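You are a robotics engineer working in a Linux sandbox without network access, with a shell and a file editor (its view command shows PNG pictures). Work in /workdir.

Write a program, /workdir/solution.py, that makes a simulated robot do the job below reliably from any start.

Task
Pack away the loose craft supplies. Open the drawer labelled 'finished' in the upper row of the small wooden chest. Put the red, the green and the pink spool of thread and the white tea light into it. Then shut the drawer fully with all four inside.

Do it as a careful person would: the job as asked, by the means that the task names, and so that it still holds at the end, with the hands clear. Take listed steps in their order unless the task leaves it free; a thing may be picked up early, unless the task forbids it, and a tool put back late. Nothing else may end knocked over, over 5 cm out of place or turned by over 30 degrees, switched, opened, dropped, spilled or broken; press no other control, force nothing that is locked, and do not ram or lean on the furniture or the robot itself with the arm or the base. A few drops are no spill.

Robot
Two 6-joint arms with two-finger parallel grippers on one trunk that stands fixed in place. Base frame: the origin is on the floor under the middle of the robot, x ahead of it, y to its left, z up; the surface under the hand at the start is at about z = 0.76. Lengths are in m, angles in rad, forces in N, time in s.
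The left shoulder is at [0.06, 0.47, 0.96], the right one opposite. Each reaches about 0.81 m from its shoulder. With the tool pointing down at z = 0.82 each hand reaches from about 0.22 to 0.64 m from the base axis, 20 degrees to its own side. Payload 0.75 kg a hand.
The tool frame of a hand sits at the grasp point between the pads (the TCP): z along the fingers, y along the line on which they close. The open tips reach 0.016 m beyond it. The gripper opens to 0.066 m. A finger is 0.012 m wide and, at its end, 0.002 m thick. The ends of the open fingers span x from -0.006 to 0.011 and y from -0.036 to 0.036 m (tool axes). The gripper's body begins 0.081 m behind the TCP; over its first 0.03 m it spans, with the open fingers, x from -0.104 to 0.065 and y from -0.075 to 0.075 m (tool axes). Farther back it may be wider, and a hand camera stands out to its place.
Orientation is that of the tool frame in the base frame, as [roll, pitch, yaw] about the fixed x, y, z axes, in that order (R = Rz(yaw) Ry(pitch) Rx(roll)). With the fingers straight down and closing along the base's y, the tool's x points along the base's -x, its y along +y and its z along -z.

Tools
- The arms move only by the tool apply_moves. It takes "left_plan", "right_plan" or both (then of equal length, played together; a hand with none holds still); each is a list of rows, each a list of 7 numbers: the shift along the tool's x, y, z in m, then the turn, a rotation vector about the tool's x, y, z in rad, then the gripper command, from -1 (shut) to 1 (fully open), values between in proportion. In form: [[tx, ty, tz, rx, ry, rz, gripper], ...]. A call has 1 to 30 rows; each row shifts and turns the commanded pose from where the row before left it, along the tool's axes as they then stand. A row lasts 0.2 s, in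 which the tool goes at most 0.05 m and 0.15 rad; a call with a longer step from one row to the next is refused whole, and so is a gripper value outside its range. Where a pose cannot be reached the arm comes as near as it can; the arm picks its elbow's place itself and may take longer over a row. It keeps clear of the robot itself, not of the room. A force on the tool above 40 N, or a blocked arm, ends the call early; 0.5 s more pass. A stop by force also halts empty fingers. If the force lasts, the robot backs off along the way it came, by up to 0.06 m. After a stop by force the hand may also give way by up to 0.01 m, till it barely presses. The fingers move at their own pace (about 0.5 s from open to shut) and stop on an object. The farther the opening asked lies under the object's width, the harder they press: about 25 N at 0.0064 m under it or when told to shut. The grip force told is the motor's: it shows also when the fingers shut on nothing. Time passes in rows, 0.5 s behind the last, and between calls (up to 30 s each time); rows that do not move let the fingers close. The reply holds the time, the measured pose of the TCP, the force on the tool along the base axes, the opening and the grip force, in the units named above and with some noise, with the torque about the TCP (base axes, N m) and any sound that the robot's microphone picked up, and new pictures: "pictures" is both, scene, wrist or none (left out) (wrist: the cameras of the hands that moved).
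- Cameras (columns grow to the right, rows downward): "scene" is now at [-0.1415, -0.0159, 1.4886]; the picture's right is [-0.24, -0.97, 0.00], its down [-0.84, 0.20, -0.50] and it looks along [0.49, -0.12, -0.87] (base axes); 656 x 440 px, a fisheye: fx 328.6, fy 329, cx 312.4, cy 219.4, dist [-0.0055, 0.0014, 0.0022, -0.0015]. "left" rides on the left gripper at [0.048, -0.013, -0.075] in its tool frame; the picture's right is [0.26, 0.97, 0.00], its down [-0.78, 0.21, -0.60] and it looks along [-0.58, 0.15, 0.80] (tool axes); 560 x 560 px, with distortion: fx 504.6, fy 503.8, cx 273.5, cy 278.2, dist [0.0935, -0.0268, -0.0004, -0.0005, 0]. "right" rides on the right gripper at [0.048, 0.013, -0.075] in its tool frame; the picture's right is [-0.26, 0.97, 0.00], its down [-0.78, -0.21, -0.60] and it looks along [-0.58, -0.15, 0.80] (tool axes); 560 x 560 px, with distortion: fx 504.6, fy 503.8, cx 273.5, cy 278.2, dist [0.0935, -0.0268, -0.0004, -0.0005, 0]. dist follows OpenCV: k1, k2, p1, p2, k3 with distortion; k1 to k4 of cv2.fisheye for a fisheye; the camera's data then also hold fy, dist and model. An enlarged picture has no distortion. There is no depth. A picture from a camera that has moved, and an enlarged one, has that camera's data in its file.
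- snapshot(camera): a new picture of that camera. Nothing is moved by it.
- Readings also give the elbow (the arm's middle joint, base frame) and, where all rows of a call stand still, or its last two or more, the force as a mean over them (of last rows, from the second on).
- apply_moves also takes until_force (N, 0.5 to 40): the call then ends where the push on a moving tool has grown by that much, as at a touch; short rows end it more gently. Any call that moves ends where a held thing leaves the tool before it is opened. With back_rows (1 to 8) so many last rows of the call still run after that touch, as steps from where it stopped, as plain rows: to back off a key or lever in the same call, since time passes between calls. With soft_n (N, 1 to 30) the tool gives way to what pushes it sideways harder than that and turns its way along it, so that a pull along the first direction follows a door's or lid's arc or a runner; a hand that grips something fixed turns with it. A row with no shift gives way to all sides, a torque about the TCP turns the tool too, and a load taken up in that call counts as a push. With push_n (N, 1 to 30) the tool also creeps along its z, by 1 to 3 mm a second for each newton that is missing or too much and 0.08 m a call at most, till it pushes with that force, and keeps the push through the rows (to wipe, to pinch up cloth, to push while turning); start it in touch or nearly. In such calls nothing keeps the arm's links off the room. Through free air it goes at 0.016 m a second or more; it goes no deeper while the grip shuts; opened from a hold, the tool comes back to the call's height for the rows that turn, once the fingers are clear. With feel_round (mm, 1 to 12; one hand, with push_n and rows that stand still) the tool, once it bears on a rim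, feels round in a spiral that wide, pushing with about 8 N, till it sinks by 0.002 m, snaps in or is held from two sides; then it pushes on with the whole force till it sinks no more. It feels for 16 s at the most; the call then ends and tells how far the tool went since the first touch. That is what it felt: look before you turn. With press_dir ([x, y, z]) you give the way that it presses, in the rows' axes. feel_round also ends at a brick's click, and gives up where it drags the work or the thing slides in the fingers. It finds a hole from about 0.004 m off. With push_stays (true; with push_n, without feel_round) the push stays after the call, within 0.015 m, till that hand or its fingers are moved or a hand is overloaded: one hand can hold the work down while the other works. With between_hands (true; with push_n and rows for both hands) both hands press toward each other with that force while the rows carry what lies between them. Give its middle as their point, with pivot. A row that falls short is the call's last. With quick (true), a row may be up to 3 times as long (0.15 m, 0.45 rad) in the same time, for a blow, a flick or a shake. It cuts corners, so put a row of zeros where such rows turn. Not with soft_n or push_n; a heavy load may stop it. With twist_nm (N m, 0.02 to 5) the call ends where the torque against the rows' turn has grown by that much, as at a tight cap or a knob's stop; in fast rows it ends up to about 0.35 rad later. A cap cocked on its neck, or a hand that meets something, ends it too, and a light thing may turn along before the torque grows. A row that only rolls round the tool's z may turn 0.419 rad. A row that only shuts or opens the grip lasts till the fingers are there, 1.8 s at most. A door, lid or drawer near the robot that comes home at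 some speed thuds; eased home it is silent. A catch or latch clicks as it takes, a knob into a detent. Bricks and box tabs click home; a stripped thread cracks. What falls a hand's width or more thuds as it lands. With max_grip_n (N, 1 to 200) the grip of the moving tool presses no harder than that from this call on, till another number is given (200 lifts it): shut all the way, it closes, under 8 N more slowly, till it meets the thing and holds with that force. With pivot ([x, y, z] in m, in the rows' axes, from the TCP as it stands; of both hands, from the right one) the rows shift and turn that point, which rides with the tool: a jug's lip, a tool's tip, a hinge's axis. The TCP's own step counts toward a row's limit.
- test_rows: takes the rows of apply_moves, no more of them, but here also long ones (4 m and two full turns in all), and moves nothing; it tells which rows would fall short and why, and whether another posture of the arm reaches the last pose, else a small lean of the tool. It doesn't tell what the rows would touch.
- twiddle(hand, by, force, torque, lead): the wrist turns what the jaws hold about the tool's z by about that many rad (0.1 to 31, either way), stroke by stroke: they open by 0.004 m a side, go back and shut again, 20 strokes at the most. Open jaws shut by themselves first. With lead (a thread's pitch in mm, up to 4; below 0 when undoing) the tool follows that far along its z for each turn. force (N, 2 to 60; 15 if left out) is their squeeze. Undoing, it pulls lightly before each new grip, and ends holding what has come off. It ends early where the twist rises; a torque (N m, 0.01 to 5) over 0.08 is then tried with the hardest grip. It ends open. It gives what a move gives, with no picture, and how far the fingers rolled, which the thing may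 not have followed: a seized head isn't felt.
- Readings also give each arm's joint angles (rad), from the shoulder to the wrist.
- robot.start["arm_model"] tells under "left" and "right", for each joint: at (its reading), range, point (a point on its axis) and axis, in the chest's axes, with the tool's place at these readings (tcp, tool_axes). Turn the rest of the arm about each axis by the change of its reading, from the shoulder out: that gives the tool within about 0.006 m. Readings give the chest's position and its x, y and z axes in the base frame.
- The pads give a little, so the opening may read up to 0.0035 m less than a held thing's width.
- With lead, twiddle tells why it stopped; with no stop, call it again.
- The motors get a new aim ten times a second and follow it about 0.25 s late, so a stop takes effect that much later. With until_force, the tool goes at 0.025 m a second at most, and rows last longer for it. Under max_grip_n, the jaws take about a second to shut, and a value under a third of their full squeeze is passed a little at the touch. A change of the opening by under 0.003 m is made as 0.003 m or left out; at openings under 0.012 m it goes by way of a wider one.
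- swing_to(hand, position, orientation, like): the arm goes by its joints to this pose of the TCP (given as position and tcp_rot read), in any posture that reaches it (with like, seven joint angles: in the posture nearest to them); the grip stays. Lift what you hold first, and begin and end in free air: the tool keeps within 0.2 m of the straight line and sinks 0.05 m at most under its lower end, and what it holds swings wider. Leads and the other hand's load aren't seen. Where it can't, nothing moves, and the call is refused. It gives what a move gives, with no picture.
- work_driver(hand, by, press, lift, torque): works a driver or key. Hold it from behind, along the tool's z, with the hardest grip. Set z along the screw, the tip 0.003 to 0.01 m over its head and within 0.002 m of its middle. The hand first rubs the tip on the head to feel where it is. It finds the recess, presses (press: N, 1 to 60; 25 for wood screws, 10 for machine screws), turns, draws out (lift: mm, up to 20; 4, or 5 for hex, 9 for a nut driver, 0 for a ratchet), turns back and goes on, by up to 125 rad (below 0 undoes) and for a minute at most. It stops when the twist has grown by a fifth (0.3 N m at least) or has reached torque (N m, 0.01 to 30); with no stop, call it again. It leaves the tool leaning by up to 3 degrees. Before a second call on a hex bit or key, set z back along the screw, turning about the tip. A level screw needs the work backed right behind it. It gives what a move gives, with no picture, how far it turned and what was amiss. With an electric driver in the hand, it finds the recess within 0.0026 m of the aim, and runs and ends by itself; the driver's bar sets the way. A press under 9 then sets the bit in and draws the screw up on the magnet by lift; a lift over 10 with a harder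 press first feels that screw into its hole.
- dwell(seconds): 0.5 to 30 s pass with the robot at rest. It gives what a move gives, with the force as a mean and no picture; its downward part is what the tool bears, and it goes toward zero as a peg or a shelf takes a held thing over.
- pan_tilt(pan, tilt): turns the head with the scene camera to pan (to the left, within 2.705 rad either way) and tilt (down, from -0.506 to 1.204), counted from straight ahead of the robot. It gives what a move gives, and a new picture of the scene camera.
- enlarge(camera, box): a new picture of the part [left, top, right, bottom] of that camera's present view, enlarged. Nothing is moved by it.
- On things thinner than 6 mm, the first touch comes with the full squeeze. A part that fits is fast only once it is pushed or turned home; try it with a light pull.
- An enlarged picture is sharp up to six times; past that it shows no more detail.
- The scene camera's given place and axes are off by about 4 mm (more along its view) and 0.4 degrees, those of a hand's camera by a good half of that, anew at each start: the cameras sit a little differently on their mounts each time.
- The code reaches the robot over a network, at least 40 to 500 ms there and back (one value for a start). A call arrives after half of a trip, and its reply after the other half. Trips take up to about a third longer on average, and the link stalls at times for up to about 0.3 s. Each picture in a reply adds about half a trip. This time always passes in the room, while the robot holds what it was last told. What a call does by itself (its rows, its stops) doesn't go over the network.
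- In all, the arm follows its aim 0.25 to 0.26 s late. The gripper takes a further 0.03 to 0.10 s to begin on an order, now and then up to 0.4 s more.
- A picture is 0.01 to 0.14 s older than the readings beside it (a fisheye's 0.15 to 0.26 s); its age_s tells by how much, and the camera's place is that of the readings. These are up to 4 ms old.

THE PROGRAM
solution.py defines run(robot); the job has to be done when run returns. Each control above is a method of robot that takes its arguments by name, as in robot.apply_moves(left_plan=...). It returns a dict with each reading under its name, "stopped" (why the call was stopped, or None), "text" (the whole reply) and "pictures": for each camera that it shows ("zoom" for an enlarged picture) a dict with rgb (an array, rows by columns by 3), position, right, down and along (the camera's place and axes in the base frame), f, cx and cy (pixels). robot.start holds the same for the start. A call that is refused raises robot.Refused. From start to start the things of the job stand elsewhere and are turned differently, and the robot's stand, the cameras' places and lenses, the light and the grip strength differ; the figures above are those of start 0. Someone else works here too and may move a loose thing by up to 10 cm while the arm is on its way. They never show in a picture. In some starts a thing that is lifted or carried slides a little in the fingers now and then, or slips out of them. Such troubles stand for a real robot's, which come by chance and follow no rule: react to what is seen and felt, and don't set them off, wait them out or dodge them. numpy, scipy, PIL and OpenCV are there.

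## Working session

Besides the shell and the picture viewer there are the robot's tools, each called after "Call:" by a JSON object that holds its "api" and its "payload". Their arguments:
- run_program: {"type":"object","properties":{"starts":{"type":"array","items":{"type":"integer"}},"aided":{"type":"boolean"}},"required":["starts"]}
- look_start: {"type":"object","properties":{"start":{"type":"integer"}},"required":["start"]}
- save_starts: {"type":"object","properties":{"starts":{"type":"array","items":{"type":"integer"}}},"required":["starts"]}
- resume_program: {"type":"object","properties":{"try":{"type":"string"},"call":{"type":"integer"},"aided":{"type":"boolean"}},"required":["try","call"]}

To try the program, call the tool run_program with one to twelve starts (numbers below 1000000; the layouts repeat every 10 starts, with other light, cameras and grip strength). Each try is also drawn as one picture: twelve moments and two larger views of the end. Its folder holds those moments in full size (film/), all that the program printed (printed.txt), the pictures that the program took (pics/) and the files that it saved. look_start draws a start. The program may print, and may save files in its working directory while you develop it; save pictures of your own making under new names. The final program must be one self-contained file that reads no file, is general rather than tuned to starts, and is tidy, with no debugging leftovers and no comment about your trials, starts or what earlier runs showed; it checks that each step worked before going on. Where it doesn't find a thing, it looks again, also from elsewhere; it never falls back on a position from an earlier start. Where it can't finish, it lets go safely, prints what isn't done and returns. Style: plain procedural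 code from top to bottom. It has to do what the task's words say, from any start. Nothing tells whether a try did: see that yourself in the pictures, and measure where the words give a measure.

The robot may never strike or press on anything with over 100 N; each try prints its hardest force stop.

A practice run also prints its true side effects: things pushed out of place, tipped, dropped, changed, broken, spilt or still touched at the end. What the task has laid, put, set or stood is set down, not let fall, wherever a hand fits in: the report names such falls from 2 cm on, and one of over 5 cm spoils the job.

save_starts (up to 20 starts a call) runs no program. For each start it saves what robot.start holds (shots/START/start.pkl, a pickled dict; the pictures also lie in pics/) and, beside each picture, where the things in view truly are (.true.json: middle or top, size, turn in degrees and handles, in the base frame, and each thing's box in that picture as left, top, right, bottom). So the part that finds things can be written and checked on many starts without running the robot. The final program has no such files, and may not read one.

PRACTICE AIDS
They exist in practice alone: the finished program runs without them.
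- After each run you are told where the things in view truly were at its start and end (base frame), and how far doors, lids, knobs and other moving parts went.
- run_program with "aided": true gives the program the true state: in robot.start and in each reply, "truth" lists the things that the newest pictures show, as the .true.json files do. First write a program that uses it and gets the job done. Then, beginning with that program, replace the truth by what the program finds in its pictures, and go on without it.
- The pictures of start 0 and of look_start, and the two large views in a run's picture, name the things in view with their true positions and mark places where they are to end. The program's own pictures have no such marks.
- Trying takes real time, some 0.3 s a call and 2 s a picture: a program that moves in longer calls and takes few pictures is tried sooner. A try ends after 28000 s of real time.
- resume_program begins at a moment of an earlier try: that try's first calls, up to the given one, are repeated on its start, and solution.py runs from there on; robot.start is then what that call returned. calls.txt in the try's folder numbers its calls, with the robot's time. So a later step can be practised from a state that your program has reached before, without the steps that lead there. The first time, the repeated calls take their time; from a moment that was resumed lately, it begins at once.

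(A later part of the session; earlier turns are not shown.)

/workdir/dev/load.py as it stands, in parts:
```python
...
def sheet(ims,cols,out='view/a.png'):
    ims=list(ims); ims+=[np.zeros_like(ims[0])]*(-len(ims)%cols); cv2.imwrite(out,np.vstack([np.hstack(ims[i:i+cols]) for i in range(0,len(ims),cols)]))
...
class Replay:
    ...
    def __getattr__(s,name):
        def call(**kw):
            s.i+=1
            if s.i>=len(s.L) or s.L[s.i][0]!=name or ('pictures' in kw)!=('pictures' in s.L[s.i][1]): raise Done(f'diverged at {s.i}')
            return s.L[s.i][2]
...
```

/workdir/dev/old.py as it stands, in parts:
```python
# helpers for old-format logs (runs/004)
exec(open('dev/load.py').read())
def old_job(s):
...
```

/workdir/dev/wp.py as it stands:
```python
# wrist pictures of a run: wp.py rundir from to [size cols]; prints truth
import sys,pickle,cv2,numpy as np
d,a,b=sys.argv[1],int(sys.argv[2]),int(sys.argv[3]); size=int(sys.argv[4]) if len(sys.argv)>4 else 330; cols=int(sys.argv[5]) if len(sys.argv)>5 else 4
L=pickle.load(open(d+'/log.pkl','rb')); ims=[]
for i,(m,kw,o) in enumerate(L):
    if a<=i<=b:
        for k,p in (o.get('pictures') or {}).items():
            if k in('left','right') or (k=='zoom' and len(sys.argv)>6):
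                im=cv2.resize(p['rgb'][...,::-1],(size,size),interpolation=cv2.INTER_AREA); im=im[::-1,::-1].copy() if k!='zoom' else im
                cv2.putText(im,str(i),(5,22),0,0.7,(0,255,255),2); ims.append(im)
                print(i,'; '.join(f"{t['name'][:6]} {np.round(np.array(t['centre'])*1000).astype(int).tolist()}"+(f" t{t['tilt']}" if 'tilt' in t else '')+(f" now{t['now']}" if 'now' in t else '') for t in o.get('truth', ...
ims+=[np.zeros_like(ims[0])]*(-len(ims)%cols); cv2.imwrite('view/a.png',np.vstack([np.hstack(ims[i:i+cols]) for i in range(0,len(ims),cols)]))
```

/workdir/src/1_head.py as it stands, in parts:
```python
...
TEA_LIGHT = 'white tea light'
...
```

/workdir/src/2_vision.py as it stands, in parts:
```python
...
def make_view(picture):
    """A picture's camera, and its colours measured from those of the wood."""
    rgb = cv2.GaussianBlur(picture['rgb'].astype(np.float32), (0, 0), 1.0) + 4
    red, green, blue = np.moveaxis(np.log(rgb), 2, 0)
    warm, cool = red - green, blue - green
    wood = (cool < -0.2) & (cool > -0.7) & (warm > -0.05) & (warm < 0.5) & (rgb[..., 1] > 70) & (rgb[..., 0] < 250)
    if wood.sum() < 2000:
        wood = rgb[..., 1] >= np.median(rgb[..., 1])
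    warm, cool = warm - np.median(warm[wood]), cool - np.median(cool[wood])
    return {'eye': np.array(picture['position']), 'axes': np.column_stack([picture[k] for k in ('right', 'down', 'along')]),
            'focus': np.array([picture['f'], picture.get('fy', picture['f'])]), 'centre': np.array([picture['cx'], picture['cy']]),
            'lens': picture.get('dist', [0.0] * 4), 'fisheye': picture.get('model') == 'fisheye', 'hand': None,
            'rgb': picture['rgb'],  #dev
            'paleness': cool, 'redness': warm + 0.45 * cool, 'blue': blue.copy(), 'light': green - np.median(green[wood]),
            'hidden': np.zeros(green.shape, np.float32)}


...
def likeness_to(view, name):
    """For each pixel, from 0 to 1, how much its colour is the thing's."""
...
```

Call:
{"api": "run_program", "payload": {"starts": [0,2,3,4,5,6,7,8,9,21,26], "aided": true}}

```text
start 0: the program ran to its end; ended at 436 s after 263 calls; force stops 0; side effects: none; picture: runs/012_start0/film.png
truly, at the start (base frame, m): finished drawer middle [0.612, 0.006, 0.891], slid to 0.0005 (shut 0.0, open 0.12); thread spool middle [0.309, -0.06, 0.781], turned -96.0 degrees; thread spool middle [0.354, -0.112, 0.781], turned -109.0 degrees; thread spool middle [0.374, 0.179, 0.781], turned 6.0 degrees; tea light middle [0.457, 0.264, 0.772], turned -61.0 degrees
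truly, at the end (base frame, m): finished drawer middle [0.611, 0.006, 0.891], slid to -0.0 (shut 0.0, open 0.12); rings drawer middle [0.61, 0.262, 0.891], slid to 0.0014 (shut 0.0, open 0.12)
truly, parts that move: finished drawer slides from 0 (shut) to 120 (open) mm: 0.5 at the start, -0 to 120 on the way, -0 at the end; rings drawer slides from 0 (shut) to 120 (open) mm: 1.4 at the start, 1.4 to 1.4 on the way, 1.4 at the end; circles drawer slides from 0 (shut) to 120 (open) mm: 1 at the start, 1 to 1 on the way, 1 at the end; domes drawer slides from 0 (shut) to 120 (open) mm: 0 at the start, 0 to 0 on the way, 0 at the end; caps drawer slides from 0 (shut) to 120 (open) mm: 0.2 at the start, 0.2 to 0.2 on the way, 0.2 at the end; magnets drawer slides from 0 (shut) to 120 (open) mm: 0.1 at the start, 0.1 to 0.1 on the way, 0.1 at the end
Done: the three spools and the tea light are in the drawer, and it is shut.

start 2: the program ran to its end; ended at 579 s after 312 calls; force stops 0; side effects: none; picture: runs/012_start2/film.png
truly, at the start (base frame, m): finished drawer middle [0.612, 0.056, 0.891], slid to 0.0005 (shut 0.0, open 0.12); thread spool middle [0.41, -0.063, 0.781], turned 70.0 degrees; thread spool middle [0.4, -0.123, 0.781], turned 76.0 degrees; thread spool middle [0.429, 0.23, 0.781], turned -131.0 degrees; tea light middle [0.389, 0.084, 0.772], turned -12.0 degrees
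truly, at the end (base frame, m): finished drawer middle [0.612, 0.056, 0.891], slid to -0.0 (shut 0.0, open 0.12); thread spool middle [0.648, 0.066, 0.893], turned 127.0 degrees; thread spool middle [0.635, 0.028, 0.893], turned -146.0 degrees; rings drawer middle [0.61, 0.312, 0.891], slid to 0.0015 (shut 0.0, open 0.12)
truly, parts that move: finished drawer slides from 0 (shut) to 120 (open) mm: 0.5 at the start, -0 to 120 on the way, -0 at the end; rings drawer slides from 0 (shut) to 120 (open) mm: 1.4 at the start, 1.4 to 1.5 on the way, 1.5 at the end; circles drawer slides from 0 (shut) to 120 (open) mm: 1 at the start, 1 to 1 on the way, 1 at the end; domes drawer slides from 0 (shut) to 120 (open) mm: 0 at the start, 0 to 0 on the way, 0 at the end; caps drawer slides from 0 (shut) to 120 (open) mm: 0.2 at the start, 0.2 to 0.2 on the way, 0.2 at the end; magnets drawer slides from 0 (shut) to 120 (open) mm: 0.1 at the start, 0.1 to 0.1 on the way, 0.1 at the end
Done: the three spools and the tea light are in the drawer, and it is shut.

start 3: the program ran to its end; ended at 553 s after 312 calls; force stops 0; side effects: none; picture: runs/012_start3/film.png
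truly, at the start (base frame, m): finished drawer middle [0.612, 0.056, 0.891], slid to 0.0005 (shut 0.0, open 0.12); thread spool middle [0.479, -0.083, 0.781], turned -2.0 degrees; thread spool middle [0.464, -0.006, 0.781], turned 64.0 degrees; thread spool middle [0.288, 0.278, 0.781], turned -18.0 degrees; tea light middle [0.355, 0.135, 0.772], turned -138.0 degrees; circles drawer middle [0.611, 0.184, 0.891], slid to 0.001 (shut 0.0, open 0.12)
truly, at the end (base frame, m): finished drawer middle [0.612, 0.056, 0.891], slid to -0.0 (shut 0.0, open 0.12); rings drawer middle [0.61, 0.312, 0.891], slid to 0.0014 (shut 0.0, open 0.12)
truly, parts that move: finished drawer slides from 0 (shut) to 120 (open) mm: 0.5 at the start, -0 to 119 on the way, -0 at the end; circles drawer slides from 0 (shut) to 120 (open) mm: 1 at the start, 1 to 1 on the way, 1 at the end; rings drawer slides from 0 (shut) to 120 (open) mm: 1.4 at the start, 1.4 to 1.4 on the way, 1.4 at the end; domes drawer slides from 0 (shut) to 120 (open) mm: 0 at the start, 0 to 0 on the way, 0 at the end; caps drawer slides from 0 (shut) to 120 (open) mm: 0.2 at the start, 0.2 to 0.2 on the way, 0.2 at the end; magnets drawer slides from 0 (shut) to 120 (open) mm: 0.1 at the start, 0.1 to 0.1 on the way, 0.1 at the end
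Done: the three spools and the tea light are in the drawer, and it is shut.

start 4: the program ran to its end; ended at 116 s after 61 calls; force stops 0; side effects: none; picture: runs/012_start4/film.png
truly, at the start (base frame, m): finished drawer middle [0.612, 0.056, 0.891], slid to 0.0005 (shut 0.0, open 0.12); thread spool middle [0.415, 0.012, 0.781], turned 109.0 degrees; thread spool middle [0.337, -0.133, 0.781], turned -171.0 degrees; thread spool middle [0.391, 0.265, 0.781], turned -79.0 degrees; tea light middle [0.337, 0.243, 0.772], turned 170.0 degrees
truly, at the end (base frame, m): finished drawer middle [0.492, 0.056, 0.891], slid to 0.12 (shut 0.0, open 0.12); thread spool middle [0.404, 0.018, 0.781], turned 108.0 degrees; finished drawer tray top [0.505, 0.056, 0.871], turned -90.0 degrees; thread spool middle [0.337, -0.133, 0.781], turned -171.0 degrees; thread spool middle [0.391, 0.265, 0.781], turned -79.0 degrees; tea light middle [0.337, 0.243, 0.772], turned 170.0 degrees; magnets drawer middle [0.612, 0.056, 0.795], slid to 0.0002 (shut 0.0, open 0.12); powder tray middle [0.575, -0.162, 0.783], turned -90.0 degrees; domes drawer middle [0.612, 0.184, 0.795], slid to 0.0 (shut 0.0, open 0.12); circles drawer middle [0.611, 0.184, 0.891], slid to 0.001 (shut 0.0, open 0.12); findings chest middle [0.639, 0.184, 0.86], turned -90.0 degrees; blank bottle cap middle [0.631, 0.289, 0.778], turned -21.0 degrees; caps drawer middle [0.612, 0.312, 0.795], slid to 0.0002 (shut 0.0, open 0.12); rings drawer middle [0.61, 0.312, 0.891], slid to 0.0014 (shut 0.0, open 0.12); blank bottle cap middle [0.632, 0.338, 0.778], turned -44.0 degrees
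truly, parts that move: finished drawer slides from 0 (shut) to 120 (open) mm: 0.5 at the start, 0.5 to 120 on the way, 120 at the end; rings drawer slides from 0 (shut) to 120 (open) mm: 1.4 at the start, 1.4 to 1.4 on the way, 1.4 at the end; circles drawer slides from 0 (shut) to 120 (open) mm: 1 at the start, 1 to 1 on the way, 1 at the end; domes drawer slides from 0 (shut) to 120 (open) mm: 0 at the start, 0 to 0 on the way, 0 at the end; magnets drawer slides from 0 (shut) to 120 (open) mm: 0.1 at the start, 0.1 to 0.2 on the way, 0.2 at the end; caps drawer slides from 0 (shut) to 120 (open) mm: 0.2 at the start, 0.2 to 0.2 on the way, 0.2 at the end
Stopped: the left hand found no clear way.
Not in the drawer: red spool, green spool, pink spool, white tea light
The drawer is not shut.

start 5: the program ran to its end; ended at 308 s after 188 calls; force stops 0; side effects: thread spool was let fall 4 cm into its place; picture: runs/012_start5/film.png
truly, at the start (base frame, m): finished drawer middle [0.612, 0.056, 0.891], slid to 0.0005 (shut 0.0, open 0.12); thread spool middle [0.4, -0.056, 0.781], turned -47.0 degrees; thread spool middle [0.322, -0.132, 0.781], turned 141.0 degrees; thread spool middle [0.302, 0.185, 0.781], turned -115.0 degrees; tea light middle [0.379, 0.174, 0.772], turned -87.0 degrees; circles drawer middle [0.611, 0.184, 0.891], slid to 0.001 (shut 0.0, open 0.12)
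truly, at the end (base frame, m): finished drawer middle [0.492, 0.056, 0.891], slid to 0.1196 (shut 0.0, open 0.12); thread spool middle [0.561, 0.051, 0.893], turned -20.0 degrees; thread spool middle [0.528, 0.062, 0.893], turned -158.0 degrees; thread spool middle [0.504, 0.043, 0.893], turned -116.0 degrees; tea light middle [0.379, 0.174, 0.772], turned -87.0 degrees; circles drawer middle [0.611, 0.184, 0.891], slid to 0.001 (shut 0.0, open 0.12); findings chest middle [0.639, 0.184, 0.86], turned -90.0 degrees; domes drawer middle [0.612, 0.184, 0.795], slid to 0.0 (shut 0.0, open 0.12); powder tray middle [0.575, -0.162, 0.783], turned -90.0 degrees; rings drawer middle [0.61, 0.312, 0.891], slid to 0.0014 (shut 0.0, open 0.12); blank bottle cap middle [0.631, 0.289, 0.778], turned -21.0 degrees; caps drawer middle [0.612, 0.312, 0.795], slid to 0.0002 (shut 0.0, open 0.12)
truly, parts that move: finished drawer slides from 0 (shut) to 120 (open) mm: 0.5 at the start, 0.4 to 120 on the way, 119.6 at the end; circles drawer slides from 0 (shut) to 120 (open) mm: 1 at the start, 1 to 1 on the way, 1 at the end; rings drawer slides from 0 (shut) to 120 (open) mm: 1.4 at the start, 1.4 to 1.4 on the way, 1.4 at the end; domes drawer slides from 0 (shut) to 120 (open) mm: 0 at the start, 0 to 0 on the way, 0 at the end; caps drawer slides from 0 (shut) to 120 (open) mm: 0.2 at the start, 0.2 to 0.2 on the way, 0.2 at the end; magnets drawer slides from 0 (shut) to 120 (open) mm: 0.1 at the start, 0.1 to 0.2 on the way, 0.2 at the end
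Stopped: the left hand found no clear way.
Not in the drawer: pink spool, white tea light
The drawer is not shut.

start 6: the program ran to its end; ended at 187 s after 105 calls; force stops 2, the hardest at 40 N; side effects: none; picture: runs/012_start6/film.png
truly, at the start (base frame, m): finished drawer middle [0.612, 0.106, 0.891], slid to 0.0005 (shut 0.0, open 0.12); thread spool middle [0.387, -0.121, 0.781], turned -133.0 degrees; thread spool middle [0.358, 0.094, 0.781], turned 15.0 degrees; thread spool middle [0.449, 0.416, 0.781], turned 76.0 degrees; tea light middle [0.496, 0.262, 0.772], turned -65.0 degrees; circles drawer middle [0.611, 0.234, 0.891], slid to 0.001 (shut 0.0, open 0.12); rings drawer middle [0.61, 0.362, 0.891], slid to 0.0014 (shut 0.0, open 0.12)
truly, at the end (base frame, m): finished drawer middle [0.492, 0.106, 0.891], slid to 0.12 (shut 0.0, open 0.12); thread spool middle [0.564, 0.1, 0.893], turned -91.0 degrees; thread spool middle [0.355, 0.092, 0.781], turned 13.0 degrees; thread spool middle [0.449, 0.416, 0.781], turned 76.0 degrees; tea light middle [0.496, 0.262, 0.772], turned -65.0 degrees; magnets drawer middle [0.612, 0.106, 0.795], slid to 0.0002 (shut 0.0, open 0.12); domes drawer middle [0.612, 0.234, 0.795], slid to 0.0 (shut 0.0, open 0.12); powder tray middle [0.575, -0.112, 0.783], turned -90.0 degrees; circles drawer middle [0.611, 0.234, 0.891], slid to 0.001 (shut 0.0, open 0.12); findings chest middle [0.639, 0.234, 0.86], turned -90.0 degrees; caps drawer middle [0.611, 0.362, 0.795], slid to 0.0002 (shut 0.0, open 0.12); rings drawer middle [0.61, 0.362, 0.891], slid to 0.0014 (shut 0.0, open 0.12)
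truly, parts that move: finished drawer slides from 0 (shut) to 120 (open) mm: 0.5 at the start, -0 to 120 on the way, 120 at the end; circles drawer slides from 0 (shut) to 120 (open) mm: 1 at the start, 1 to 1 on the way, 1 at the end; rings drawer slides from 0 (shut) to 120 (open) mm: 1.4 at the start, 1.4 to 1.4 on the way, 1.4 at the end; domes drawer slides from 0 (shut) to 120 (open) mm: 0 at the start, 0 to 0 on the way, 0 at the end; caps drawer slides from 0 (shut) to 120 (open) mm: 0.2 at the start, 0.2 to 0.2 on the way, 0.2 at the end; magnets drawer slides from 0 (shut) to 120 (open) mm: 0.1 at the start, 0.1 to 0.2 on the way, 0.2 at the end
Stopped: the left hand found no clear way.
Not in the drawer: green spool, pink spool, white tea light
The drawer is not shut.

start 7: the program ran to its end; ended at 503 s after 288 calls; force stops 0; side effects: none; picture: runs/012_start7/film.png
truly, at the start (base frame, m): finished drawer middle [0.612, 0.056, 0.891], slid to 0.0005 (shut 0.0, open 0.12); thread spool middle [0.368, -0.184, 0.781], turned -145.0 degrees; thread spool middle [0.366, -0.005, 0.781], turned 149.0 degrees; thread spool middle [0.415, 0.344, 0.781], turned -60.0 degrees; tea light middle [0.457, 0.1, 0.772], turned -164.0 degrees; circles drawer middle [0.611, 0.184, 0.891], slid to 0.001 (shut 0.0, open 0.12)
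truly, at the end (base frame, m): finished drawer middle [0.612, 0.056, 0.891], slid to -0.0 (shut 0.0, open 0.12); thread spool middle [0.635, 0.029, 0.893], turned -93.0 degrees; rings drawer middle [0.61, 0.312, 0.891], slid to 0.0014 (shut 0.0, open 0.12)
truly, parts that move: finished drawer slides from 0 (shut) to 120 (open) mm: 0.5 at the start, -0 to 120 on the way, -0 at the end; circles drawer slides from 0 (shut) to 120 (open) mm: 1 at the start, 1 to 1 on the way, 1 at the end; rings drawer slides from 0 (shut) to 120 (open) mm: 1.4 at the start, 1.4 to 1.4 on the way, 1.4 at the end; domes drawer slides from 0 (shut) to 120 (open) mm: 0 at the start, 0 to 0 on the way, 0 at the end; caps drawer slides from 0 (shut) to 120 (open) mm: 0.2 at the start, 0.2 to 0.2 on the way, 0.2 at the end; magnets drawer slides from 0 (shut) to 120 (open) mm: 0.1 at the start, 0.1 to 0.1 on the way, 0.1 at the end
Done: the three spools and the tea light are in the drawer, and it is shut.

start 8: the program ran to its end; ended at 523 s after 311 calls; force stops 0; side effects: none; picture: runs/012_start8/film.png
truly, at the start (base frame, m): finished drawer middle [0.612, 0.056, 0.891], slid to 0.0005 (shut 0.0, open 0.12); thread spool middle [0.479, -0.176, 0.781], turned 81.0 degrees; thread spool middle [0.3, -0.235, 0.781], turned -117.0 degrees; thread spool middle [0.364, 0.372, 0.781], turned -110.0 degrees; tea light middle [0.425, 0.195, 0.772], turned -78.0 degrees
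truly, at the end (base frame, m): finished drawer middle [0.612, 0.056, 0.891], slid to -0.0 (shut 0.0, open 0.12); rings drawer middle [0.61, 0.312, 0.891], slid to 0.0015 (shut 0.0, open 0.12)
truly, parts that move: finished drawer slides from 0 (shut) to 120 (open) mm: 0.5 at the start, -0 to 120 on the way, -0 at the end; rings drawer slides from 0 (shut) to 120 (open) mm: 1.4 at the start, 1.4 to 1.5 on the way, 1.5 at the end; circles drawer slides from 0 (shut) to 120 (open) mm: 1 at the start, 1 to 1 on the way, 1 at the end; domes drawer slides from 0 (shut) to 120 (open) mm: 0 at the start, 0 to 0 on the way, 0 at the end; magnets drawer slides from 0 (shut) to 120 (open) mm: 0.1 at the start, 0.1 to 0.1 on the way, 0.1 at the end; caps drawer slides from 0 (shut) to 120 (open) mm: 0.2 at the start, 0.2 to 0.2 on the way, 0.2 at the end
Done: the three spools and the tea light are in the drawer, and it is shut.

start 9: the program ran to its end; ended at 632 s after 365 calls; force stops 0; side effects: none; picture: runs/012_start9/film.png
truly, at the start (base frame, m): finished drawer middle [0.612, 0.006, 0.891], slid to 0.0005 (shut 0.0, open 0.12); thread spool middle [0.315, -0.08, 0.781], turned -91.0 degrees; thread spool middle [0.366, -0.266, 0.781], turned 40.0 degrees; thread spool middle [0.322, 0.24, 0.781], turned 158.0 degrees; tea light middle [0.356, 0.005, 0.772], turned 70.0 degrees
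truly, at the end (base frame, m): finished drawer middle [0.61, 0.007, 0.891], slid to -0.0 (shut 0.0, open 0.12); thread spool middle [0.645, 0.008, 0.893], turned -65.0 degrees; rings drawer middle [0.61, 0.263, 0.891], slid to 0.0014 (shut 0.0, open 0.12)
truly, parts that move: finished drawer slides from 0 (shut) to 120 (open) mm: 0.5 at the start, -0 to 120 on the way, -0 at the end; circles drawer slides from 0 (shut) to 120 (open) mm: 1 at the start, 1 to 1 on the way, 1 at the end; rings drawer slides from 0 (shut) to 120 (open) mm: 1.4 at the start, 1.4 to 1.4 on the way, 1.4 at the end; domes drawer slides from 0 (shut) to 120 (open) mm: 0 at the start, 0 to 0 on the way, 0 at the end; caps drawer slides from 0 (shut) to 120 (open) mm: 0.2 at the start, 0.2 to 0.2 on the way, 0.2 at the end; magnets drawer slides from 0 (shut) to 120 (open) mm: 0.1 at the start, 0.1 to 0.2 on the way, 0.2 at the end
Done: the three spools and the tea light are in the drawer, and it is shut.

start 21: the program ran to its end; ended at 661 s after 381 calls; force stops 0; side effects: none; picture: runs/012_start21/film.png
truly, at the start (base frame, m): finished drawer middle [0.612, 0.056, 0.891], slid to 0.0005 (shut 0.0, open 0.12); thread spool middle [0.472, -0.141, 0.781], turned 49.0 degrees; thread spool middle [0.453, -0.089, 0.781], turned -154.0 degrees; thread spool middle [0.507, 0.234, 0.781], turned 72.0 degrees; tea light middle [0.407, 0.075, 0.772], turned 35.0 degrees
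truly, at the end (base frame, m): finished drawer middle [0.612, 0.056, 0.891], slid to -0.0 (shut 0.0, open 0.12); rings drawer middle [0.61, 0.312, 0.891], slid to 0.0014 (shut 0.0, open 0.12)
truly, parts that move: finished drawer slides from 0 (shut) to 120 (open) mm: 0.5 at the start, -0 to 120 on the way, -0 at the end; rings drawer slides from 0 (shut) to 120 (open) mm: 1.4 at the start, 1.4 to 1.4 on the way, 1.4 at the end; circles drawer slides from 0 (shut) to 120 (open) mm: 1 at the start, 1 to 1 on the way, 1 at the end; domes drawer slides from 0 (shut) to 120 (open) mm: 0 at the start, 0 to 0 on the way, 0 at the end; caps drawer slides from 0 (shut) to 120 (open) mm: 0.2 at the start, 0.2 to 0.2 on the way, 0.2 at the end; magnets drawer slides from 0 (shut) to 120 (open) mm: 0.1 at the start, 0.1 to 0.2 on the way, 0.2 at the end
Done: the three spools and the tea light are in the drawer, and it is shut.

start 26: the program ran to its end; ended at 171 s after 97 calls; force stops 1, the hardest at 40 N; side effects: none; picture: runs/012_start26/film.png
truly, at the start (base frame, m): finished drawer middle [0.612, 0.106, 0.891], slid to 0.0005 (shut 0.0, open 0.12); thread spool middle [0.387, -0.121, 0.781], turned -133.0 degrees; thread spool middle [0.358, 0.094, 0.781], turned 15.0 degrees; thread spool middle [0.449, 0.416, 0.781], turned 76.0 degrees; tea light middle [0.496, 0.262, 0.772], turned -65.0 degrees; circles drawer middle [0.611, 0.234, 0.891], slid to 0.001 (shut 0.0, open 0.12)
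truly, at the end (base frame, m): finished drawer middle [0.492, 0.106, 0.891], slid to 0.12 (shut 0.0, open 0.12); thread spool middle [0.562, 0.101, 0.893], turned -91.0 degrees; thread spool middle [0.353, 0.091, 0.781], turned 7.0 degrees; thread spool middle [0.449, 0.416, 0.781], turned 76.0 degrees; tea light middle [0.496, 0.262, 0.772], turned -65.0 degrees; magnets drawer middle [0.612, 0.106, 0.795], slid to 0.0001 (shut 0.0, open 0.12); domes drawer middle [0.612, 0.234, 0.795], slid to 0.0 (shut 0.0, open 0.12); powder tray middle [0.575, -0.112, 0.783], turned -90.0 degrees; circles drawer middle [0.611, 0.234, 0.891], slid to 0.001 (shut 0.0, open 0.12); findings chest middle [0.639, 0.234, 0.86], turned -90.0 degrees; caps drawer middle [0.611, 0.362, 0.795], slid to 0.0002 (shut 0.0, open 0.12); rings drawer middle [0.61, 0.362, 0.891], slid to 0.0014 (shut 0.0, open 0.12)
truly, parts that move: finished drawer slides from 0 (shut) to 120 (open) mm: 0.5 at the start, 0.4 to 120 on the way, 120 at the end; circles drawer slides from 0 (shut) to 120 (open) mm: 1 at the start, 1 to 1 on the way, 1 at the end; rings drawer slides from 0 (shut) to 120 (open) mm: 1.4 at the start, 1.4 to 1.4 on the way, 1.4 at the end; domes drawer slides from 0 (shut) to 120 (open) mm: 0 at the start, 0 to 0 on the way, 0 at the end; caps drawer slides from 0 (shut) to 120 (open) mm: 0.2 at the start, 0.2 to 0.2 on the way, 0.2 at the end; magnets drawer slides from 0 (shut) to 120 (open) mm: 0.1 at the start, 0.1 to 0.1 on the way, 0.1 at the end
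Stopped: the left hand found no clear way.
Not in the drawer: green spool, pink spool, white tea light
The drawer is not shut.
```

```bash
cd /workdir && for s in 4 6 26; do echo "== $s"; grep -v '    survey' runs/012_start$s/notes.txt | tail -16 | cut -c1-170; done; echo == 5;  grep -v '    survey' runs/012_start5/notes.txt | tail -42 | cut -c1-170
```

```text
== 4
[ 50 t=92] load False [13.4  0.  17.7] [-0.6  0.3 -3.2] swing -0.05 29 0.97 0.0258
[ 50 t=92]   way red s [ 0.127 -0.005  0.     0.033  0.842  0.078] [ 0.09 -0.    0.07  0.    0.59  0.08] [17 16 15 13 12 11 11  8  7]
[ 50 t=92] no route [0.4022 0.0103 0.8226] [0.5248 0.05   0.987 ]
[ 50 t=92] no route [0.4022 0.0103 0.8226] [0.5248 0.05   0.987 ]
[ 50 t=92] no route [0.4022 0.0103 0.8226] [0.5248 0.05   0.987 ]
[ 50 t=92] no route [0.4022 0.0103 0.8226] [0.5248 0.05   0.987 ]
[ 51 t=105]    move l [0.402 0.01  0.811] err [-1.2  0.2  2.8] rot 0.0 F 11 gap 0.0258 q5 0.929
[ 52 t=106]    move l [0.402 0.01  0.811] err [-0.6 -2.9  0.7] rot 0.5 F 13 gap 0.0258 q5 0.922
[ 53 t=107]    move l [0.402 0.01  0.811] err [ 1.1  4.  -3.1] rot 0.6 F 4 gap 0.0258 q5 0.925
[ 54 t=107]    move l [0.402 0.01  0.811] err [1.4 0.1 0.8] rot 0.3 F 7 gap 0.0258 q5 0.93
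[ 55 t=108]    move l [0.404 0.01  0.799] err [-0.4 -2.6  3.8] rot 0.5 F 17 gap 0.0258 q5 0.922
[ 56 t=109]    move l [0.404 0.01  0.799] err [ 0.8 -2.6  3.1] rot 1.1 F 10 gap 0.0258 q5 0.916
[ 57 t=111]    move l [0.404 0.01  0.799] err [-0.2 -0.4  1.6] rot 0.2 F 8 gap 0.0245 q5 0.923
[ 58 t=112]    move l [0.403 0.01  0.789] err [ 3.3 -3.2 10.5] rot 1.4 F 12 gap 0.0245 q5 0.915
[ 59 t=114]    move l [0.403 0.01  0.789] err [-2.2  3.5 -5.9] rot 1.1 F 11 gap 0.0207 q5 0.908
[ 61 t=116] cpu 20.1
== 6
[ 93 t=162] load False [10.7  0.  16.9] [-0.8  0.2 -0.3] swing -0.01 31 1.0 0.0245
[ 93 t=162]   way green [ 0.097  0.005  0.    -0.027  0.486  0.023] [ 0.09  0.01  0.07 -0.04  0.48  0.04] [17 16 15 14 12 11  7]
[ 93 t=162] no route [0.3471 0.0988 0.8275] [0.5239 0.1148 0.9858]
[ 93 t=162] no route [0.3471 0.0988 0.8275] [0.5239 0.1148 0.9858]
[ 93 t=162] no route [0.3471 0.0988 0.8275] [0.5239 0.1148 0.9858]
[ 93 t=162] no route [0.3471 0.0988 0.8275] [0.5239 0.1148 0.9858]
[ 94 t=174]    move l [0.347 0.099 0.815] err [ 0.2 -1.8  2. ] rot 0.8 F 6 gap 0.0245 q5 0.672
[ 95 t=175]    move l [0.347 0.097 0.806] err [-0.3 -0.1 -0.4] rot 0.1 F 6 gap 0.0245 q5 0.649
[ 96 t=176]    move l [0.347 0.097 0.793] err [ 2.2 -2.2  7.7] rot 1.0 F 14 gap 0.0245 q5 0.63
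[ 97 t=177]    move l [0.347 0.097 0.793] err [ 0.9 -1.8  3.7] rot 0.5 F 15 gap 0.024 q5 0.627
[ 98 t=178]    move l [0.347 0.097 0.793] err [ 0.9 -2.3  2.7] rot 0.6 F 15 gap 0.0235 q5 0.628
[ 99 t=179]    move l [0.347 0.097 0.793] err [ 0.8 -1.2  0.5] rot 0.1 F 15 gap 0.0235 q5 0.63
[100 t=180]    move l [0.348 0.096 0.782] err [-0.6  0.5  2.3] rot 0.3 F 20 gap 0.0215 q5 0.611
[101 t=182] stopped stopped in row 2 (left hand): the force on the tool passed its limit at 40 N (the readings are from after the stop); the commanded pose is now the mea
[103 t=184]    move l [0.347 0.096 0.772] err [ 3.8 -3.8 11.7] rot 1.6 F 23 gap 0.0215 q5 0.595
[105 t=187] cpu 22.9
== 26
[ 85 t=144]   match green [0.354  0.0937 0.7828] az1.00 36 1.00 (15 0.42)
[ 87 t=149]    move l [0.347 0.092 0.832] err [-1.4  4.4 -3.1] rot 1.1 F 15 gap 0.0249 q5 0.707
[ 88 t=150] load False [10.5  0.  18. ] [-0.6  0.2 -1.1] swing -0.01 33 1.0 0.0249
[ 88 t=150]   way green [0.096 0.007 0.    0.011 0.483 0.022] [ 0.09  0.01  0.07  0.05  0.48 -0.03] [17 16 15 14 12 11  7]
[ 88 t=150] no route [0.3452 0.0965 0.8285] [0.521  0.1119 0.9869]
[ 88 t=150] no route [0.3452 0.0965 0.8285] [0.521  0.1119 0.9869]
[ 88 t=150] no route [0.3452 0.0965 0.8285] [0.521  0.1119 0.9869]
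[ 88 t=150] no route [0.3452 0.0965 0.8285] [0.521  0.1119 0.9869]
[ 89 t=162]    move l [0.345 0.096 0.817] err [-0.3 -0.7  2. ] rot 0.3 F 5 gap 0.0249 q5 0.681
[ 90 t=163]    move l [0.345 0.096 0.806] err [ 0.4 -0.6 -0. ] rot 0.3 F 6 gap 0.0249 q5 0.656
[ 91 t=164]    move l [0.345 0.095 0.794] err [ 1.6 -2.8  8.4] rot 1.0 F 14 gap 0.0246 q5 0.639
[ 92 t=165]    move l [0.345 0.095 0.794] err [ 0.6 -2.7  0.5] rot 0.8 F 13 gap 0.0235 q5 0.623
[ 93 t=167]    move l [0.346 0.092 0.783] err [0.6 0.6 0.9] rot 0.3 F 15 gap 0.0216 q5 0.609
[ 94 t=168]    move l [0.347 0.093 0.772] err [ 2.6 -3.2 12.1] rot 1.0 F 34 gap 0.0216 q5 0.599
[ 95 t=170]    move l [0.347 0.093 0.772] err [ 3.4 -4.4 11.7] rot 1.5 F 39 gap 0.0216 q5 0.593
[ 97 t=171] cpu 22.8
== 5
[150 t=240]    move l [ 0.32  -0.022  0.871] err [-0.5 -1.3  3. ] rot 0.3 F 23 gap 0.0523 q5 0.925
[151 t=246]    move l [0.3  0.45 1.12] err [-0.2  1.4 -4.6] rot 1.3 F 15 gap 0.0523 q5 1.67
[152 t=246] front None 213 0.9 look [0. 0. 0. 0. 0. 0.] out [119.4   1.    1.3   0.2  -0.   -0. ]
[155 t=254]    move l [ 0.321 -0.024  0.869] err [ 4.2  4.7 -5. ] rot 1.7 F 20 gap 0.0523 q5 0.915
[156 t=254]   match pink  [ 0.3919 -0.0376  0.7812] az1.00 36 1.00 (10 0.28)
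[157 t=256]    move l [ 0.363 -0.03   0.831] err [-2.4 -0.4  1.2] rot 0.5 F 22 gap 0.0523 q5 0.84
[158 t=257]    move l [ 0.363 -0.03   0.831] err [ 0.6  0.1 -0.3] rot 0.2 F 24 gap 0.0523 q5 0.848
[159 t=258]   match pink  [ 0.3916 -0.0369  0.7819] az1.00 36 1.00 (13 0.36)
[160 t=260]    move l [ 0.389 -0.036  0.802] err [-0.2 -0.  -0.1] rot 0.1 F 22 gap 0.0523 q5 0.819
[161 t=261]   match pink  [ 0.3898 -0.0366  0.7819] az1.00 36 1.00 (12 0.33)
[162 t=262]    move l [ 0.387 -0.036  0.802] err [ 1.2  1.6 -0.2] rot 0.7 F 17 gap 0.0523 q5 0.834
[163 t=262]    move l [ 0.387 -0.036  0.802] err [-0.1 -1.6  0.4] rot 0.3 F 27 gap 0.0523 q5 0.82
[165 t=267]    move l [ 0.378 -0.035  0.829] err [ 1.1 -0.7 -2. ] rot 0.2 F 26 gap 0.025 q5 0.853
[166 t=268] load True [ 7.2  0.  18.5] [-2.   0.2 -0.9] swing -0.01 27 0.96 0.025
[166 t=268]   way pink  [ 0.08  -0.032  0.001 -1.464  0.452 -0.112] [ 0.07 -0.02  0.07 -1.34  0.53 -0.06] [17 16 15 14 10  7  4]
[167 t=272]    move l [ 0.39  -0.069  0.945] err [-0.4  0.4  0.8] rot 0.3 F 32 gap 0.025 q5 1.185
[168 t=274]    move l [ 0.495 -0.022  0.992] err [-1.3  1.1 -0.1] rot 0.5 F 34 gap 0.025 q5 1.168
[169 t=276]    move l [0.498 0.033 0.983] err [ 3.1 -0.  -1.2] rot 0.6 F 31 gap 0.025 q5 1.087
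[170 t=276]    move l [0.498 0.033 0.983] err [-3.1 -0.6 -0.5] rot 0.4 F 28 gap 0.025 q5 1.091
[171 t=277]    move l [0.498 0.033 0.983] err [0.6 2.5 0.4] rot 0.2 F 28 gap 0.025 q5 1.098
[172 t=278] load False [ 5.2  0.  17.5] [-0.6  0.4 -0.5] swing -0.01 28 1.0 0.025
[173 t=279]    move l [0.498 0.033 0.971] err [ 0.5 -2.1  1.1] rot 0.5 F 4 gap 0.025 q5 1.051
[174 t=280]    move l [0.498 0.033 0.959] err [ 0.  -0.9  1.6] rot 0.3 F 9 gap 0.025 q5 1.028
[175 t=281]    move l [0.498 0.032 0.947] err [-0.5 -0.8 -1.3] rot 0.5 F 10 gap 0.025 q5 0.983
[176 t=283]    move l [0.509 0.029 0.935] err [-0.7  2.3 -0.9] rot 0.7 F 26 gap 0.025 q5 0.972
[177 t=283]    move l [0.509 0.029 0.935] err [ 1.2 -0.   0.5] rot 0.5 F 17 gap 0.025 q5 0.955
[178 t=285]    move l [0.511 0.026 0.924] err [-1.   0.2  0.9] rot 0.4 F 31 gap 0.025 q5 1.101
[179 t=286]   match pink  [0.0008 0.0006 0.0323] az-0.75 28 0.85 (26 0.84)
[179 t=286] load True [ 5.2  0.  17.5] [-4.4  0.6 14.7] swing 0.17 28 0.85 0.025
[179 t=286] reached 5 of 7
[180 t=287]    move l [0.509 0.029 0.935] err [ 0.9 -0.3  1. ] rot 0.3 F 31 gap 0.025 q5 0.965
[181 t=288]    move l [0.498 0.032 0.947] err [-0.4  0.3 -0.9] rot 0.3 F 28 gap 0.025 q5 0.983
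[182 t=289]    move l [0.498 0.033 0.959] err [-2.1 -0.6 -1.6] rot 0.5 F 10 gap 0.025 q5 1.016
[183 t=290]    move l [0.498 0.033 0.971] err [0.2 0.5 0.2] rot 0.3 F 9 gap 0.025 q5 1.056
[184 t=292]    move l [0.498 0.033 0.983] err [1.2 1.2 0.6] rot 0.1 F 10 gap 0.025 q5 1.098
[184 t=292] no route [0.4994 0.0339 0.9838] [0.351  0.0929 0.8305]
[184 t=292] no route [0.4994 0.0339 0.9838] [0.351  0.0929 0.8305]
[184 t=292] no route [0.4994 0.0339 0.9838] [0.351  0.0929 0.8305]
[184 t=292] no route [0.4994 0.0339 0.9838] [0.351  0.0929 0.8305]
[185 t=305]    move l [0.499 0.034 0.972] err [ 1.5 -1.1  6.5] rot 1.2 F 11 gap 0.025 q5 1.049
[186 t=306]    move l [0.499 0.034 0.972] err [-2.4  1.  -7.9] rot 1.4 F 20 gap 0.025 q5 1.072
[188 t=308] cpu 37.7
```

```bash
cd /workdir && python3 dev/wp.py runs/012_start5 160 180 400 4 | cut -c1-220; for s in 0 2 3 7 8 9 21 ; do echo "== $s"; grep -e 'load True' -e 'not made' -e reached -e 'not where' -e 'bad grip' -e fetch -e 'no route' -e stopped -e 'no angles' -e cpu runs/012_start$s/notes.txt | cut -c1-130; done
```

```text
161 finish [492, 56, 891] now0.1195; thread [561, 51, 893] t0; thread [528, 61, 893] t0; thread [392, -33, 781] t0; tea li [379, 174, 772] t0; findin [639, 184, 860] t0
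166 finish [492, 56, 891] now0.1195; thread [561, 51, 893] t0; thread [528, 61, 893] t0; thread [385, -34, 809] t1; tea li [379, 174, 772] t0; findin [639, 184, 860] t0
172 finish [492, 56, 891] now0.1195; thread [561, 51, 893] t0; thread [528, 61, 893] t0; thread [501, 34, 965] t4; tea li [379, 174, 772] t0; findin [639, 184, 860] t0
179 finish [492, 56, 891] now0.1195; thread [561, 51, 893] t0; thread [528, 61, 893] t0; thread [513, 26, 906] t7; tea li [379, 174, 772] t0; findin [639, 184, 860] t0
== 0
[ 69 t=119] reached 10 of 10
[ 98 t=163] no route [ 0.3476 -0.1061  0.8283] [0.5179 0.0128 0.9863]
[116 t=190] reached 7 of 7
[138 t=224] no route [0.3683 0.1838 0.8268] [ 0.4877 -0.0181  0.989 ]
[152 t=247] reached 7 of 7
[188 t=302] load True [ 5.2 -0.  14.3] [-12.3  -1.1  -2.2] swing 0.96 23 0.72 0.0371
[188 t=302] reached 5 of 7
[197 t=318] load True [-7.1 -0.  12.1] [12.4 -0.2  1.9] swing -0.97 32 1.0 0.0371
[234 t=380] load not made out
[236 t=383] reached 7 of 7
[263 t=435] cpu 42.3
== 2
[ 54 t=107] no route [ 0.4004 -0.0524  0.8249] [0.5238 0.0544 0.9926]
[ 54 t=107] no route [ 0.4004 -0.0524  0.8249] [0.5238 0.0544 0.9926]
[ 73 t=143] reached 10 of 10
[116 t=217] reached 7 of 7
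[149 t=276] load True [11.9  0.  17.4] [-4.7  0.1 12.4] swing 0.09 27 0.77 0.0245
[149 t=276] reached 5 of 7
[158 t=293] load True [ 7.1  0.  29.8] [  3.4   0.3 -12.5] swing -0.1 33 1.0 0.0245
[200 t=366] reached 7 of 7
[212 t=386] fetch white tea light left [0.389 0.091 0.783]
[232 t=425] fetch white tea light left [0.372 0.117 0.783]
[277 t=511] load not made out
[278 t=513] reached 7 of 7
[312 t=578] cpu 40.0
== 3
[ 48 t=92] fetch red spool right [ 0.479 -0.087  0.802]
[ 96 t=173] reached 9 of 9
[111 t=194] fetch green spool right [ 0.468 -0.015  0.8  ]
[158 t=283] reached 7 of 7
[176 t=312] not where expected pink spool 1 None
[202 t=356] load True [ 9.6 -0.  16.1] [-6.9 -0.1 16.3] swing 0.09 24 0.71 0.0245
[202 t=356] reached 5 of 7
[210 t=371] load True [ 2.7 -0.  32.3] [  5.    0.4 -14.6] swing -0.07 30 1.0 0.0245
[243 t=431] load not made out
[244 t=433] reached 7 of 7
[284 t=498] reached 7 of 7
[312 t=552] cpu 40.8
== 7
[ 21 t=35] fetch white tea light left [0.453 0.1   0.784]
[ 97 t=172] reached 9 of 9
[124 t=218] no route [0.3563 0.0019 0.8242] [0.5242 0.0648 0.9888]
[141 t=245] reached 7 of 7
[177 t=304] load True [ 8.8 -0.  19.6] [-4.8 -0.2 13.9] swing 0.09 25 0.71 0.0248
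[177 t=304] reached 5 of 7
[185 t=320] load True [ 4.  -0.  33.6] [  4.6   0.3 -14.3] swing -0.1 32 1.0 0.0248
[222 t=385] reached 7 of 7
[261 t=448] reached 7 of 7
[288 t=502] cpu 37.3
== 8
[ 48 t=90] fetch red spool right [ 0.483 -0.179  0.802]
[105 t=179] reached 9 of 9
[120 t=200] fetch green spool right [ 0.303 -0.238  0.802]
[170 t=282] reached 7 of 7
[202 t=334] load not made out
[203 t=336] reached 7 of 7
[236 t=389] reached 3 of 7
[243 t=402] load True [ 4.1  0.  15.4] [-1.  -0.1 -4.8] swing -0.03 30 0.97 0.037
[283 t=469] reached 7 of 7
[311 t=522] cpu 39.1
== 9
[ 65 t=112] reached 2 of 9
[101 t=175] reached 3 of 10
[104 t=179] no route [0.5253 0.0111 0.9969] [ 0.3935 -0.0782  0.8242]
[104 t=179] no route [0.5253 0.0111 0.9969] [ 0.3935 -0.0782  0.8242]
[147 t=261] reached 9 of 9
[169 t=300] fetch green spool right [ 0.369 -0.264  0.802]
[175 t=310] not where expected green spool 1 None
[179 t=316] fetch green spool right [ 0.443 -0.238  0.803]
[221 t=391] reached 1 of 7
[261 t=458] reached 7 of 7
[296 t=515] reached 7 of 7
[336 t=577] reached 7 of 7
[365 t=632] cpu 55.2
== 21
[ 48 t=94] fetch red spool right [ 0.473 -0.145  0.801]
[101 t=183] reached 10 of 10
[117 t=206] fetch green spool right [ 0.453 -0.092  0.801]
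[167 t=292] reached 7 of 7
[180 t=311] fetch pink spool left [0.506 0.233 0.8  ]
[185 t=322] not where expected pink spool 1 None
[189 t=329] fetch pink spool left [0.492 0.286 0.801]
[236 t=409] load True [ 7.2  0.  18.8] [-2.9  0.2  9.8] swing 0.07 27 0.79 0.0252
[236 t=409] reached 5 of 7
[245 t=426] load True [ 4.2  0.  28.6] [ 2.7  0.3 -8.4] swing -0.06 31 1.0 0.0253
[284 t=490] reached 7 of 7
[297 t=509] fetch white tea light left [0.402 0.075 0.781]
[350 t=602] reached 7 of 7
[381 t=660] cpu 43.7
```

View /workdir/view/a.png

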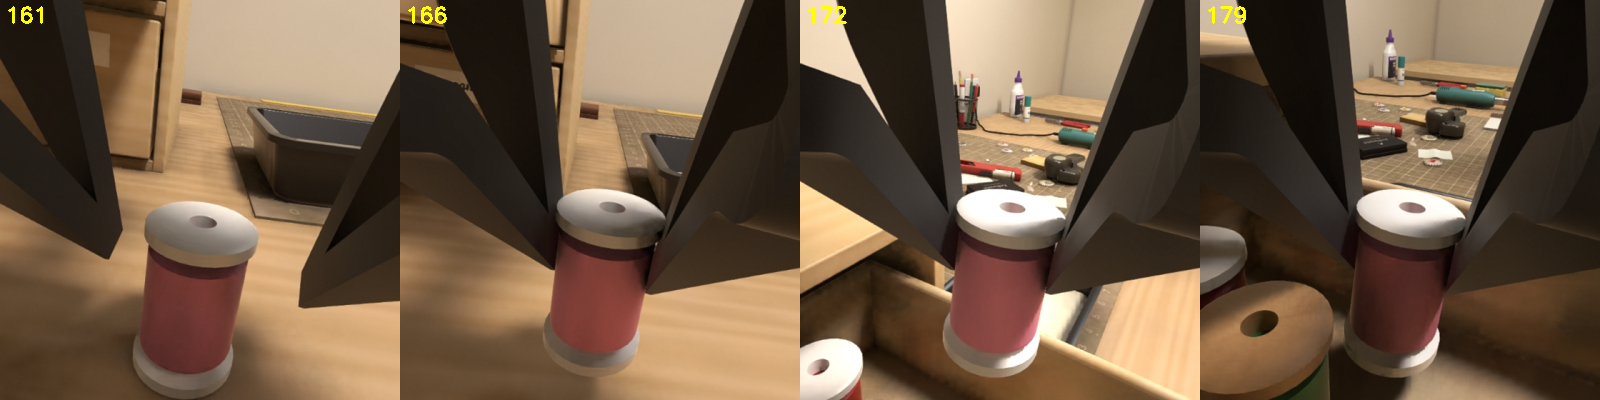

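```bash
cd /workdir && cat > /tmp/a1.py <<'EOF'
exec(open('dev/load.py').read())
ims=[]
for s,c,name in ((5,172,'pink spool'),(5,179,'pink spool'),(3,202,'pink spool'),(8,202,'pink spool'),(0,188,TEA_LIGHT),(2,277,TEA_LIGHT)):
    L=pickle.load(open(f'runs/012_start{s}/log.pkl','rb'))
    p=L[c][2]['pictures']['left']; v=make_view(p)
    rgb=cv2.GaussianBlur(p['rgb'].astype(np.float32),(0,0),1)+4; r,g,b=np.moveaxis(np.log(rgb),2,0)
    print(s,c,'wood cool',np.median(b-g-v['paleness']).round(2),'warm',np.median(r-g-(v['redness']-0.45*v['paleness'])).round(2),'light',np.exp(np.median(g-v['light'])).round())
    col=[p['rgb'][...,::-1],np.repeat(likeness_to(v,name)[...,None]*255,3,2),np.repeat(np.clip(v['paleness']*400+128,0,255)[...,None],3,2),np.repeat(np.clip(v['redness']*200+100,0,255)[...,None],3,2)]
    ims.append(np.vstack([cv2.resize(x.astype(np.uint8)[::-1,::-1],(280,280),interpolation=cv2.INTER_AREA) for x in col]))
sheet(ims,6)
for s in (5,3):
    L=pickle.load(open(f'runs/012_start{s}/log.pkl','rb')); out=[]
    for i,(m,kw,o) in enumerate(L):
        p=(o.get('pictures') or {}).get('left')
        if p:
            v=make_view(p); rgb=cv2.GaussianBlur(p['rgb'].astype(np.float32),(0,0),1)+4; r,g,b=np.moveaxis(np.log(rgb),2,0)
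            out.append((i,round(float(np.median(b-g-v['paleness'])),2),round(float(np.median(r-g-(v['redness']-0.45*v['paleness']))),2)))
    print(out)
EOF
python3 /tmp/a1.py
```

```text
5 172 wood cool -0.31 warm 0.2 light 153.0
5 179 wood cool -0.29 warm 0.2 light 125.0
3 202 wood cool -0.3 warm 0.21 light 127.0
8 202 wood cool -0.3 warm 0.18 light 129.0
0 188 wood cool -0.32 warm 0.2 light 131.0
2 277 wood cool -0.32 warm 0.22 light 100.0
[(0, -0.35, 0.23), (12, -0.36, 0.24), (14, -0.37, 0.24), (16, -0.37, 0.25), (18, -0.39, 0.26), (24, -0.39, 0.24), (27, -0.39, 0.25), (36, -0.38, 0.25), (42, -0.33, 0.23), (47, -0.32, 0.23), (49, -0.33, 0.23), (52, -0.33, 0.23), (57, -0.34, 0.21), (65, -0.36, 0.24), (74, -0.33, 0.21), (83, -0.3, 0.21), (85, -0.3, 0.21), (87, -0.3, 0.21), (90, -0.3, 0.21), (94, -0.35, 0.24), (102, -0.33, 0.23), (109, -0.34, 0.22), (118, -0.3, 0.22), (120, -0.29, 0.22), (122, -0.29, 0.22), (125, -0.29, 0.22), (129, -0.3, 0.2), (136, -0.29, 0.2), (145, -0.34, 0.24), (156, -0.35, 0.24), (159, -0.35, 0.24), (161, -0.34, 0.24), (166, -0.34, 0.24), (172, -0.31, 0.2), (179, -0.29, 0.2)]
[(0, -0.37, 0.25), (12, -0.38, 0.26), (14, -0.39, 0.27), (16, -0.39, 0.27), (18, -0.41, 0.28), (24, -0.4, 0.27), (28, -0.41, 0.28), (36, -0.39, 0.27), (75, -0.35, 0.25), (77, -0.35, 0.25), (79, -0.35, 0.25), (82, -0.34, 0.25), (86, -0.36, 0.23), (95, -0.38, 0.26), (105, -0.35, 0.24), (136, -0.37, 0.27), (138, -0.37, 0.26), (140, -0.36, 0.26), (143, -0.36, 0.26), (148, -0.37, 0.24), (157, -0.35, 0.24), (165, -0.36, 0.24), (174, -0.33, 0.24), (176, -0.31, 0.23), (183, -0.36, 0.26), (185, -0.36, 0.26), (187, -0.34, 0.25), (190, -0.35, 0.25), (194, -0.31, 0.22), (202, -0.3, 0.21), (210, -0.37, 0.27), (212, -0.36, 0.26), (223, -0.37, 0.27), (225, -0.37, 0.26), (227, -0.36, 0.26),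 (230, -0.37, 0.26), (235, -0.31, 0.22), (243, -0.29, 0.21), (251, -0.27, 0.19), (260, -0.32, 0.24), (262, -0.31, 0.24), (264, -0.31, 0.24), (267, -0.31, 0.24), (272, -0.36, 0.23), (283, -0.36, 0.25), (290, -0.35, 0.25), (299, -0.39, 0.27), (303, -0.41, 0.28), (309, -0.41, 0.27)]
```

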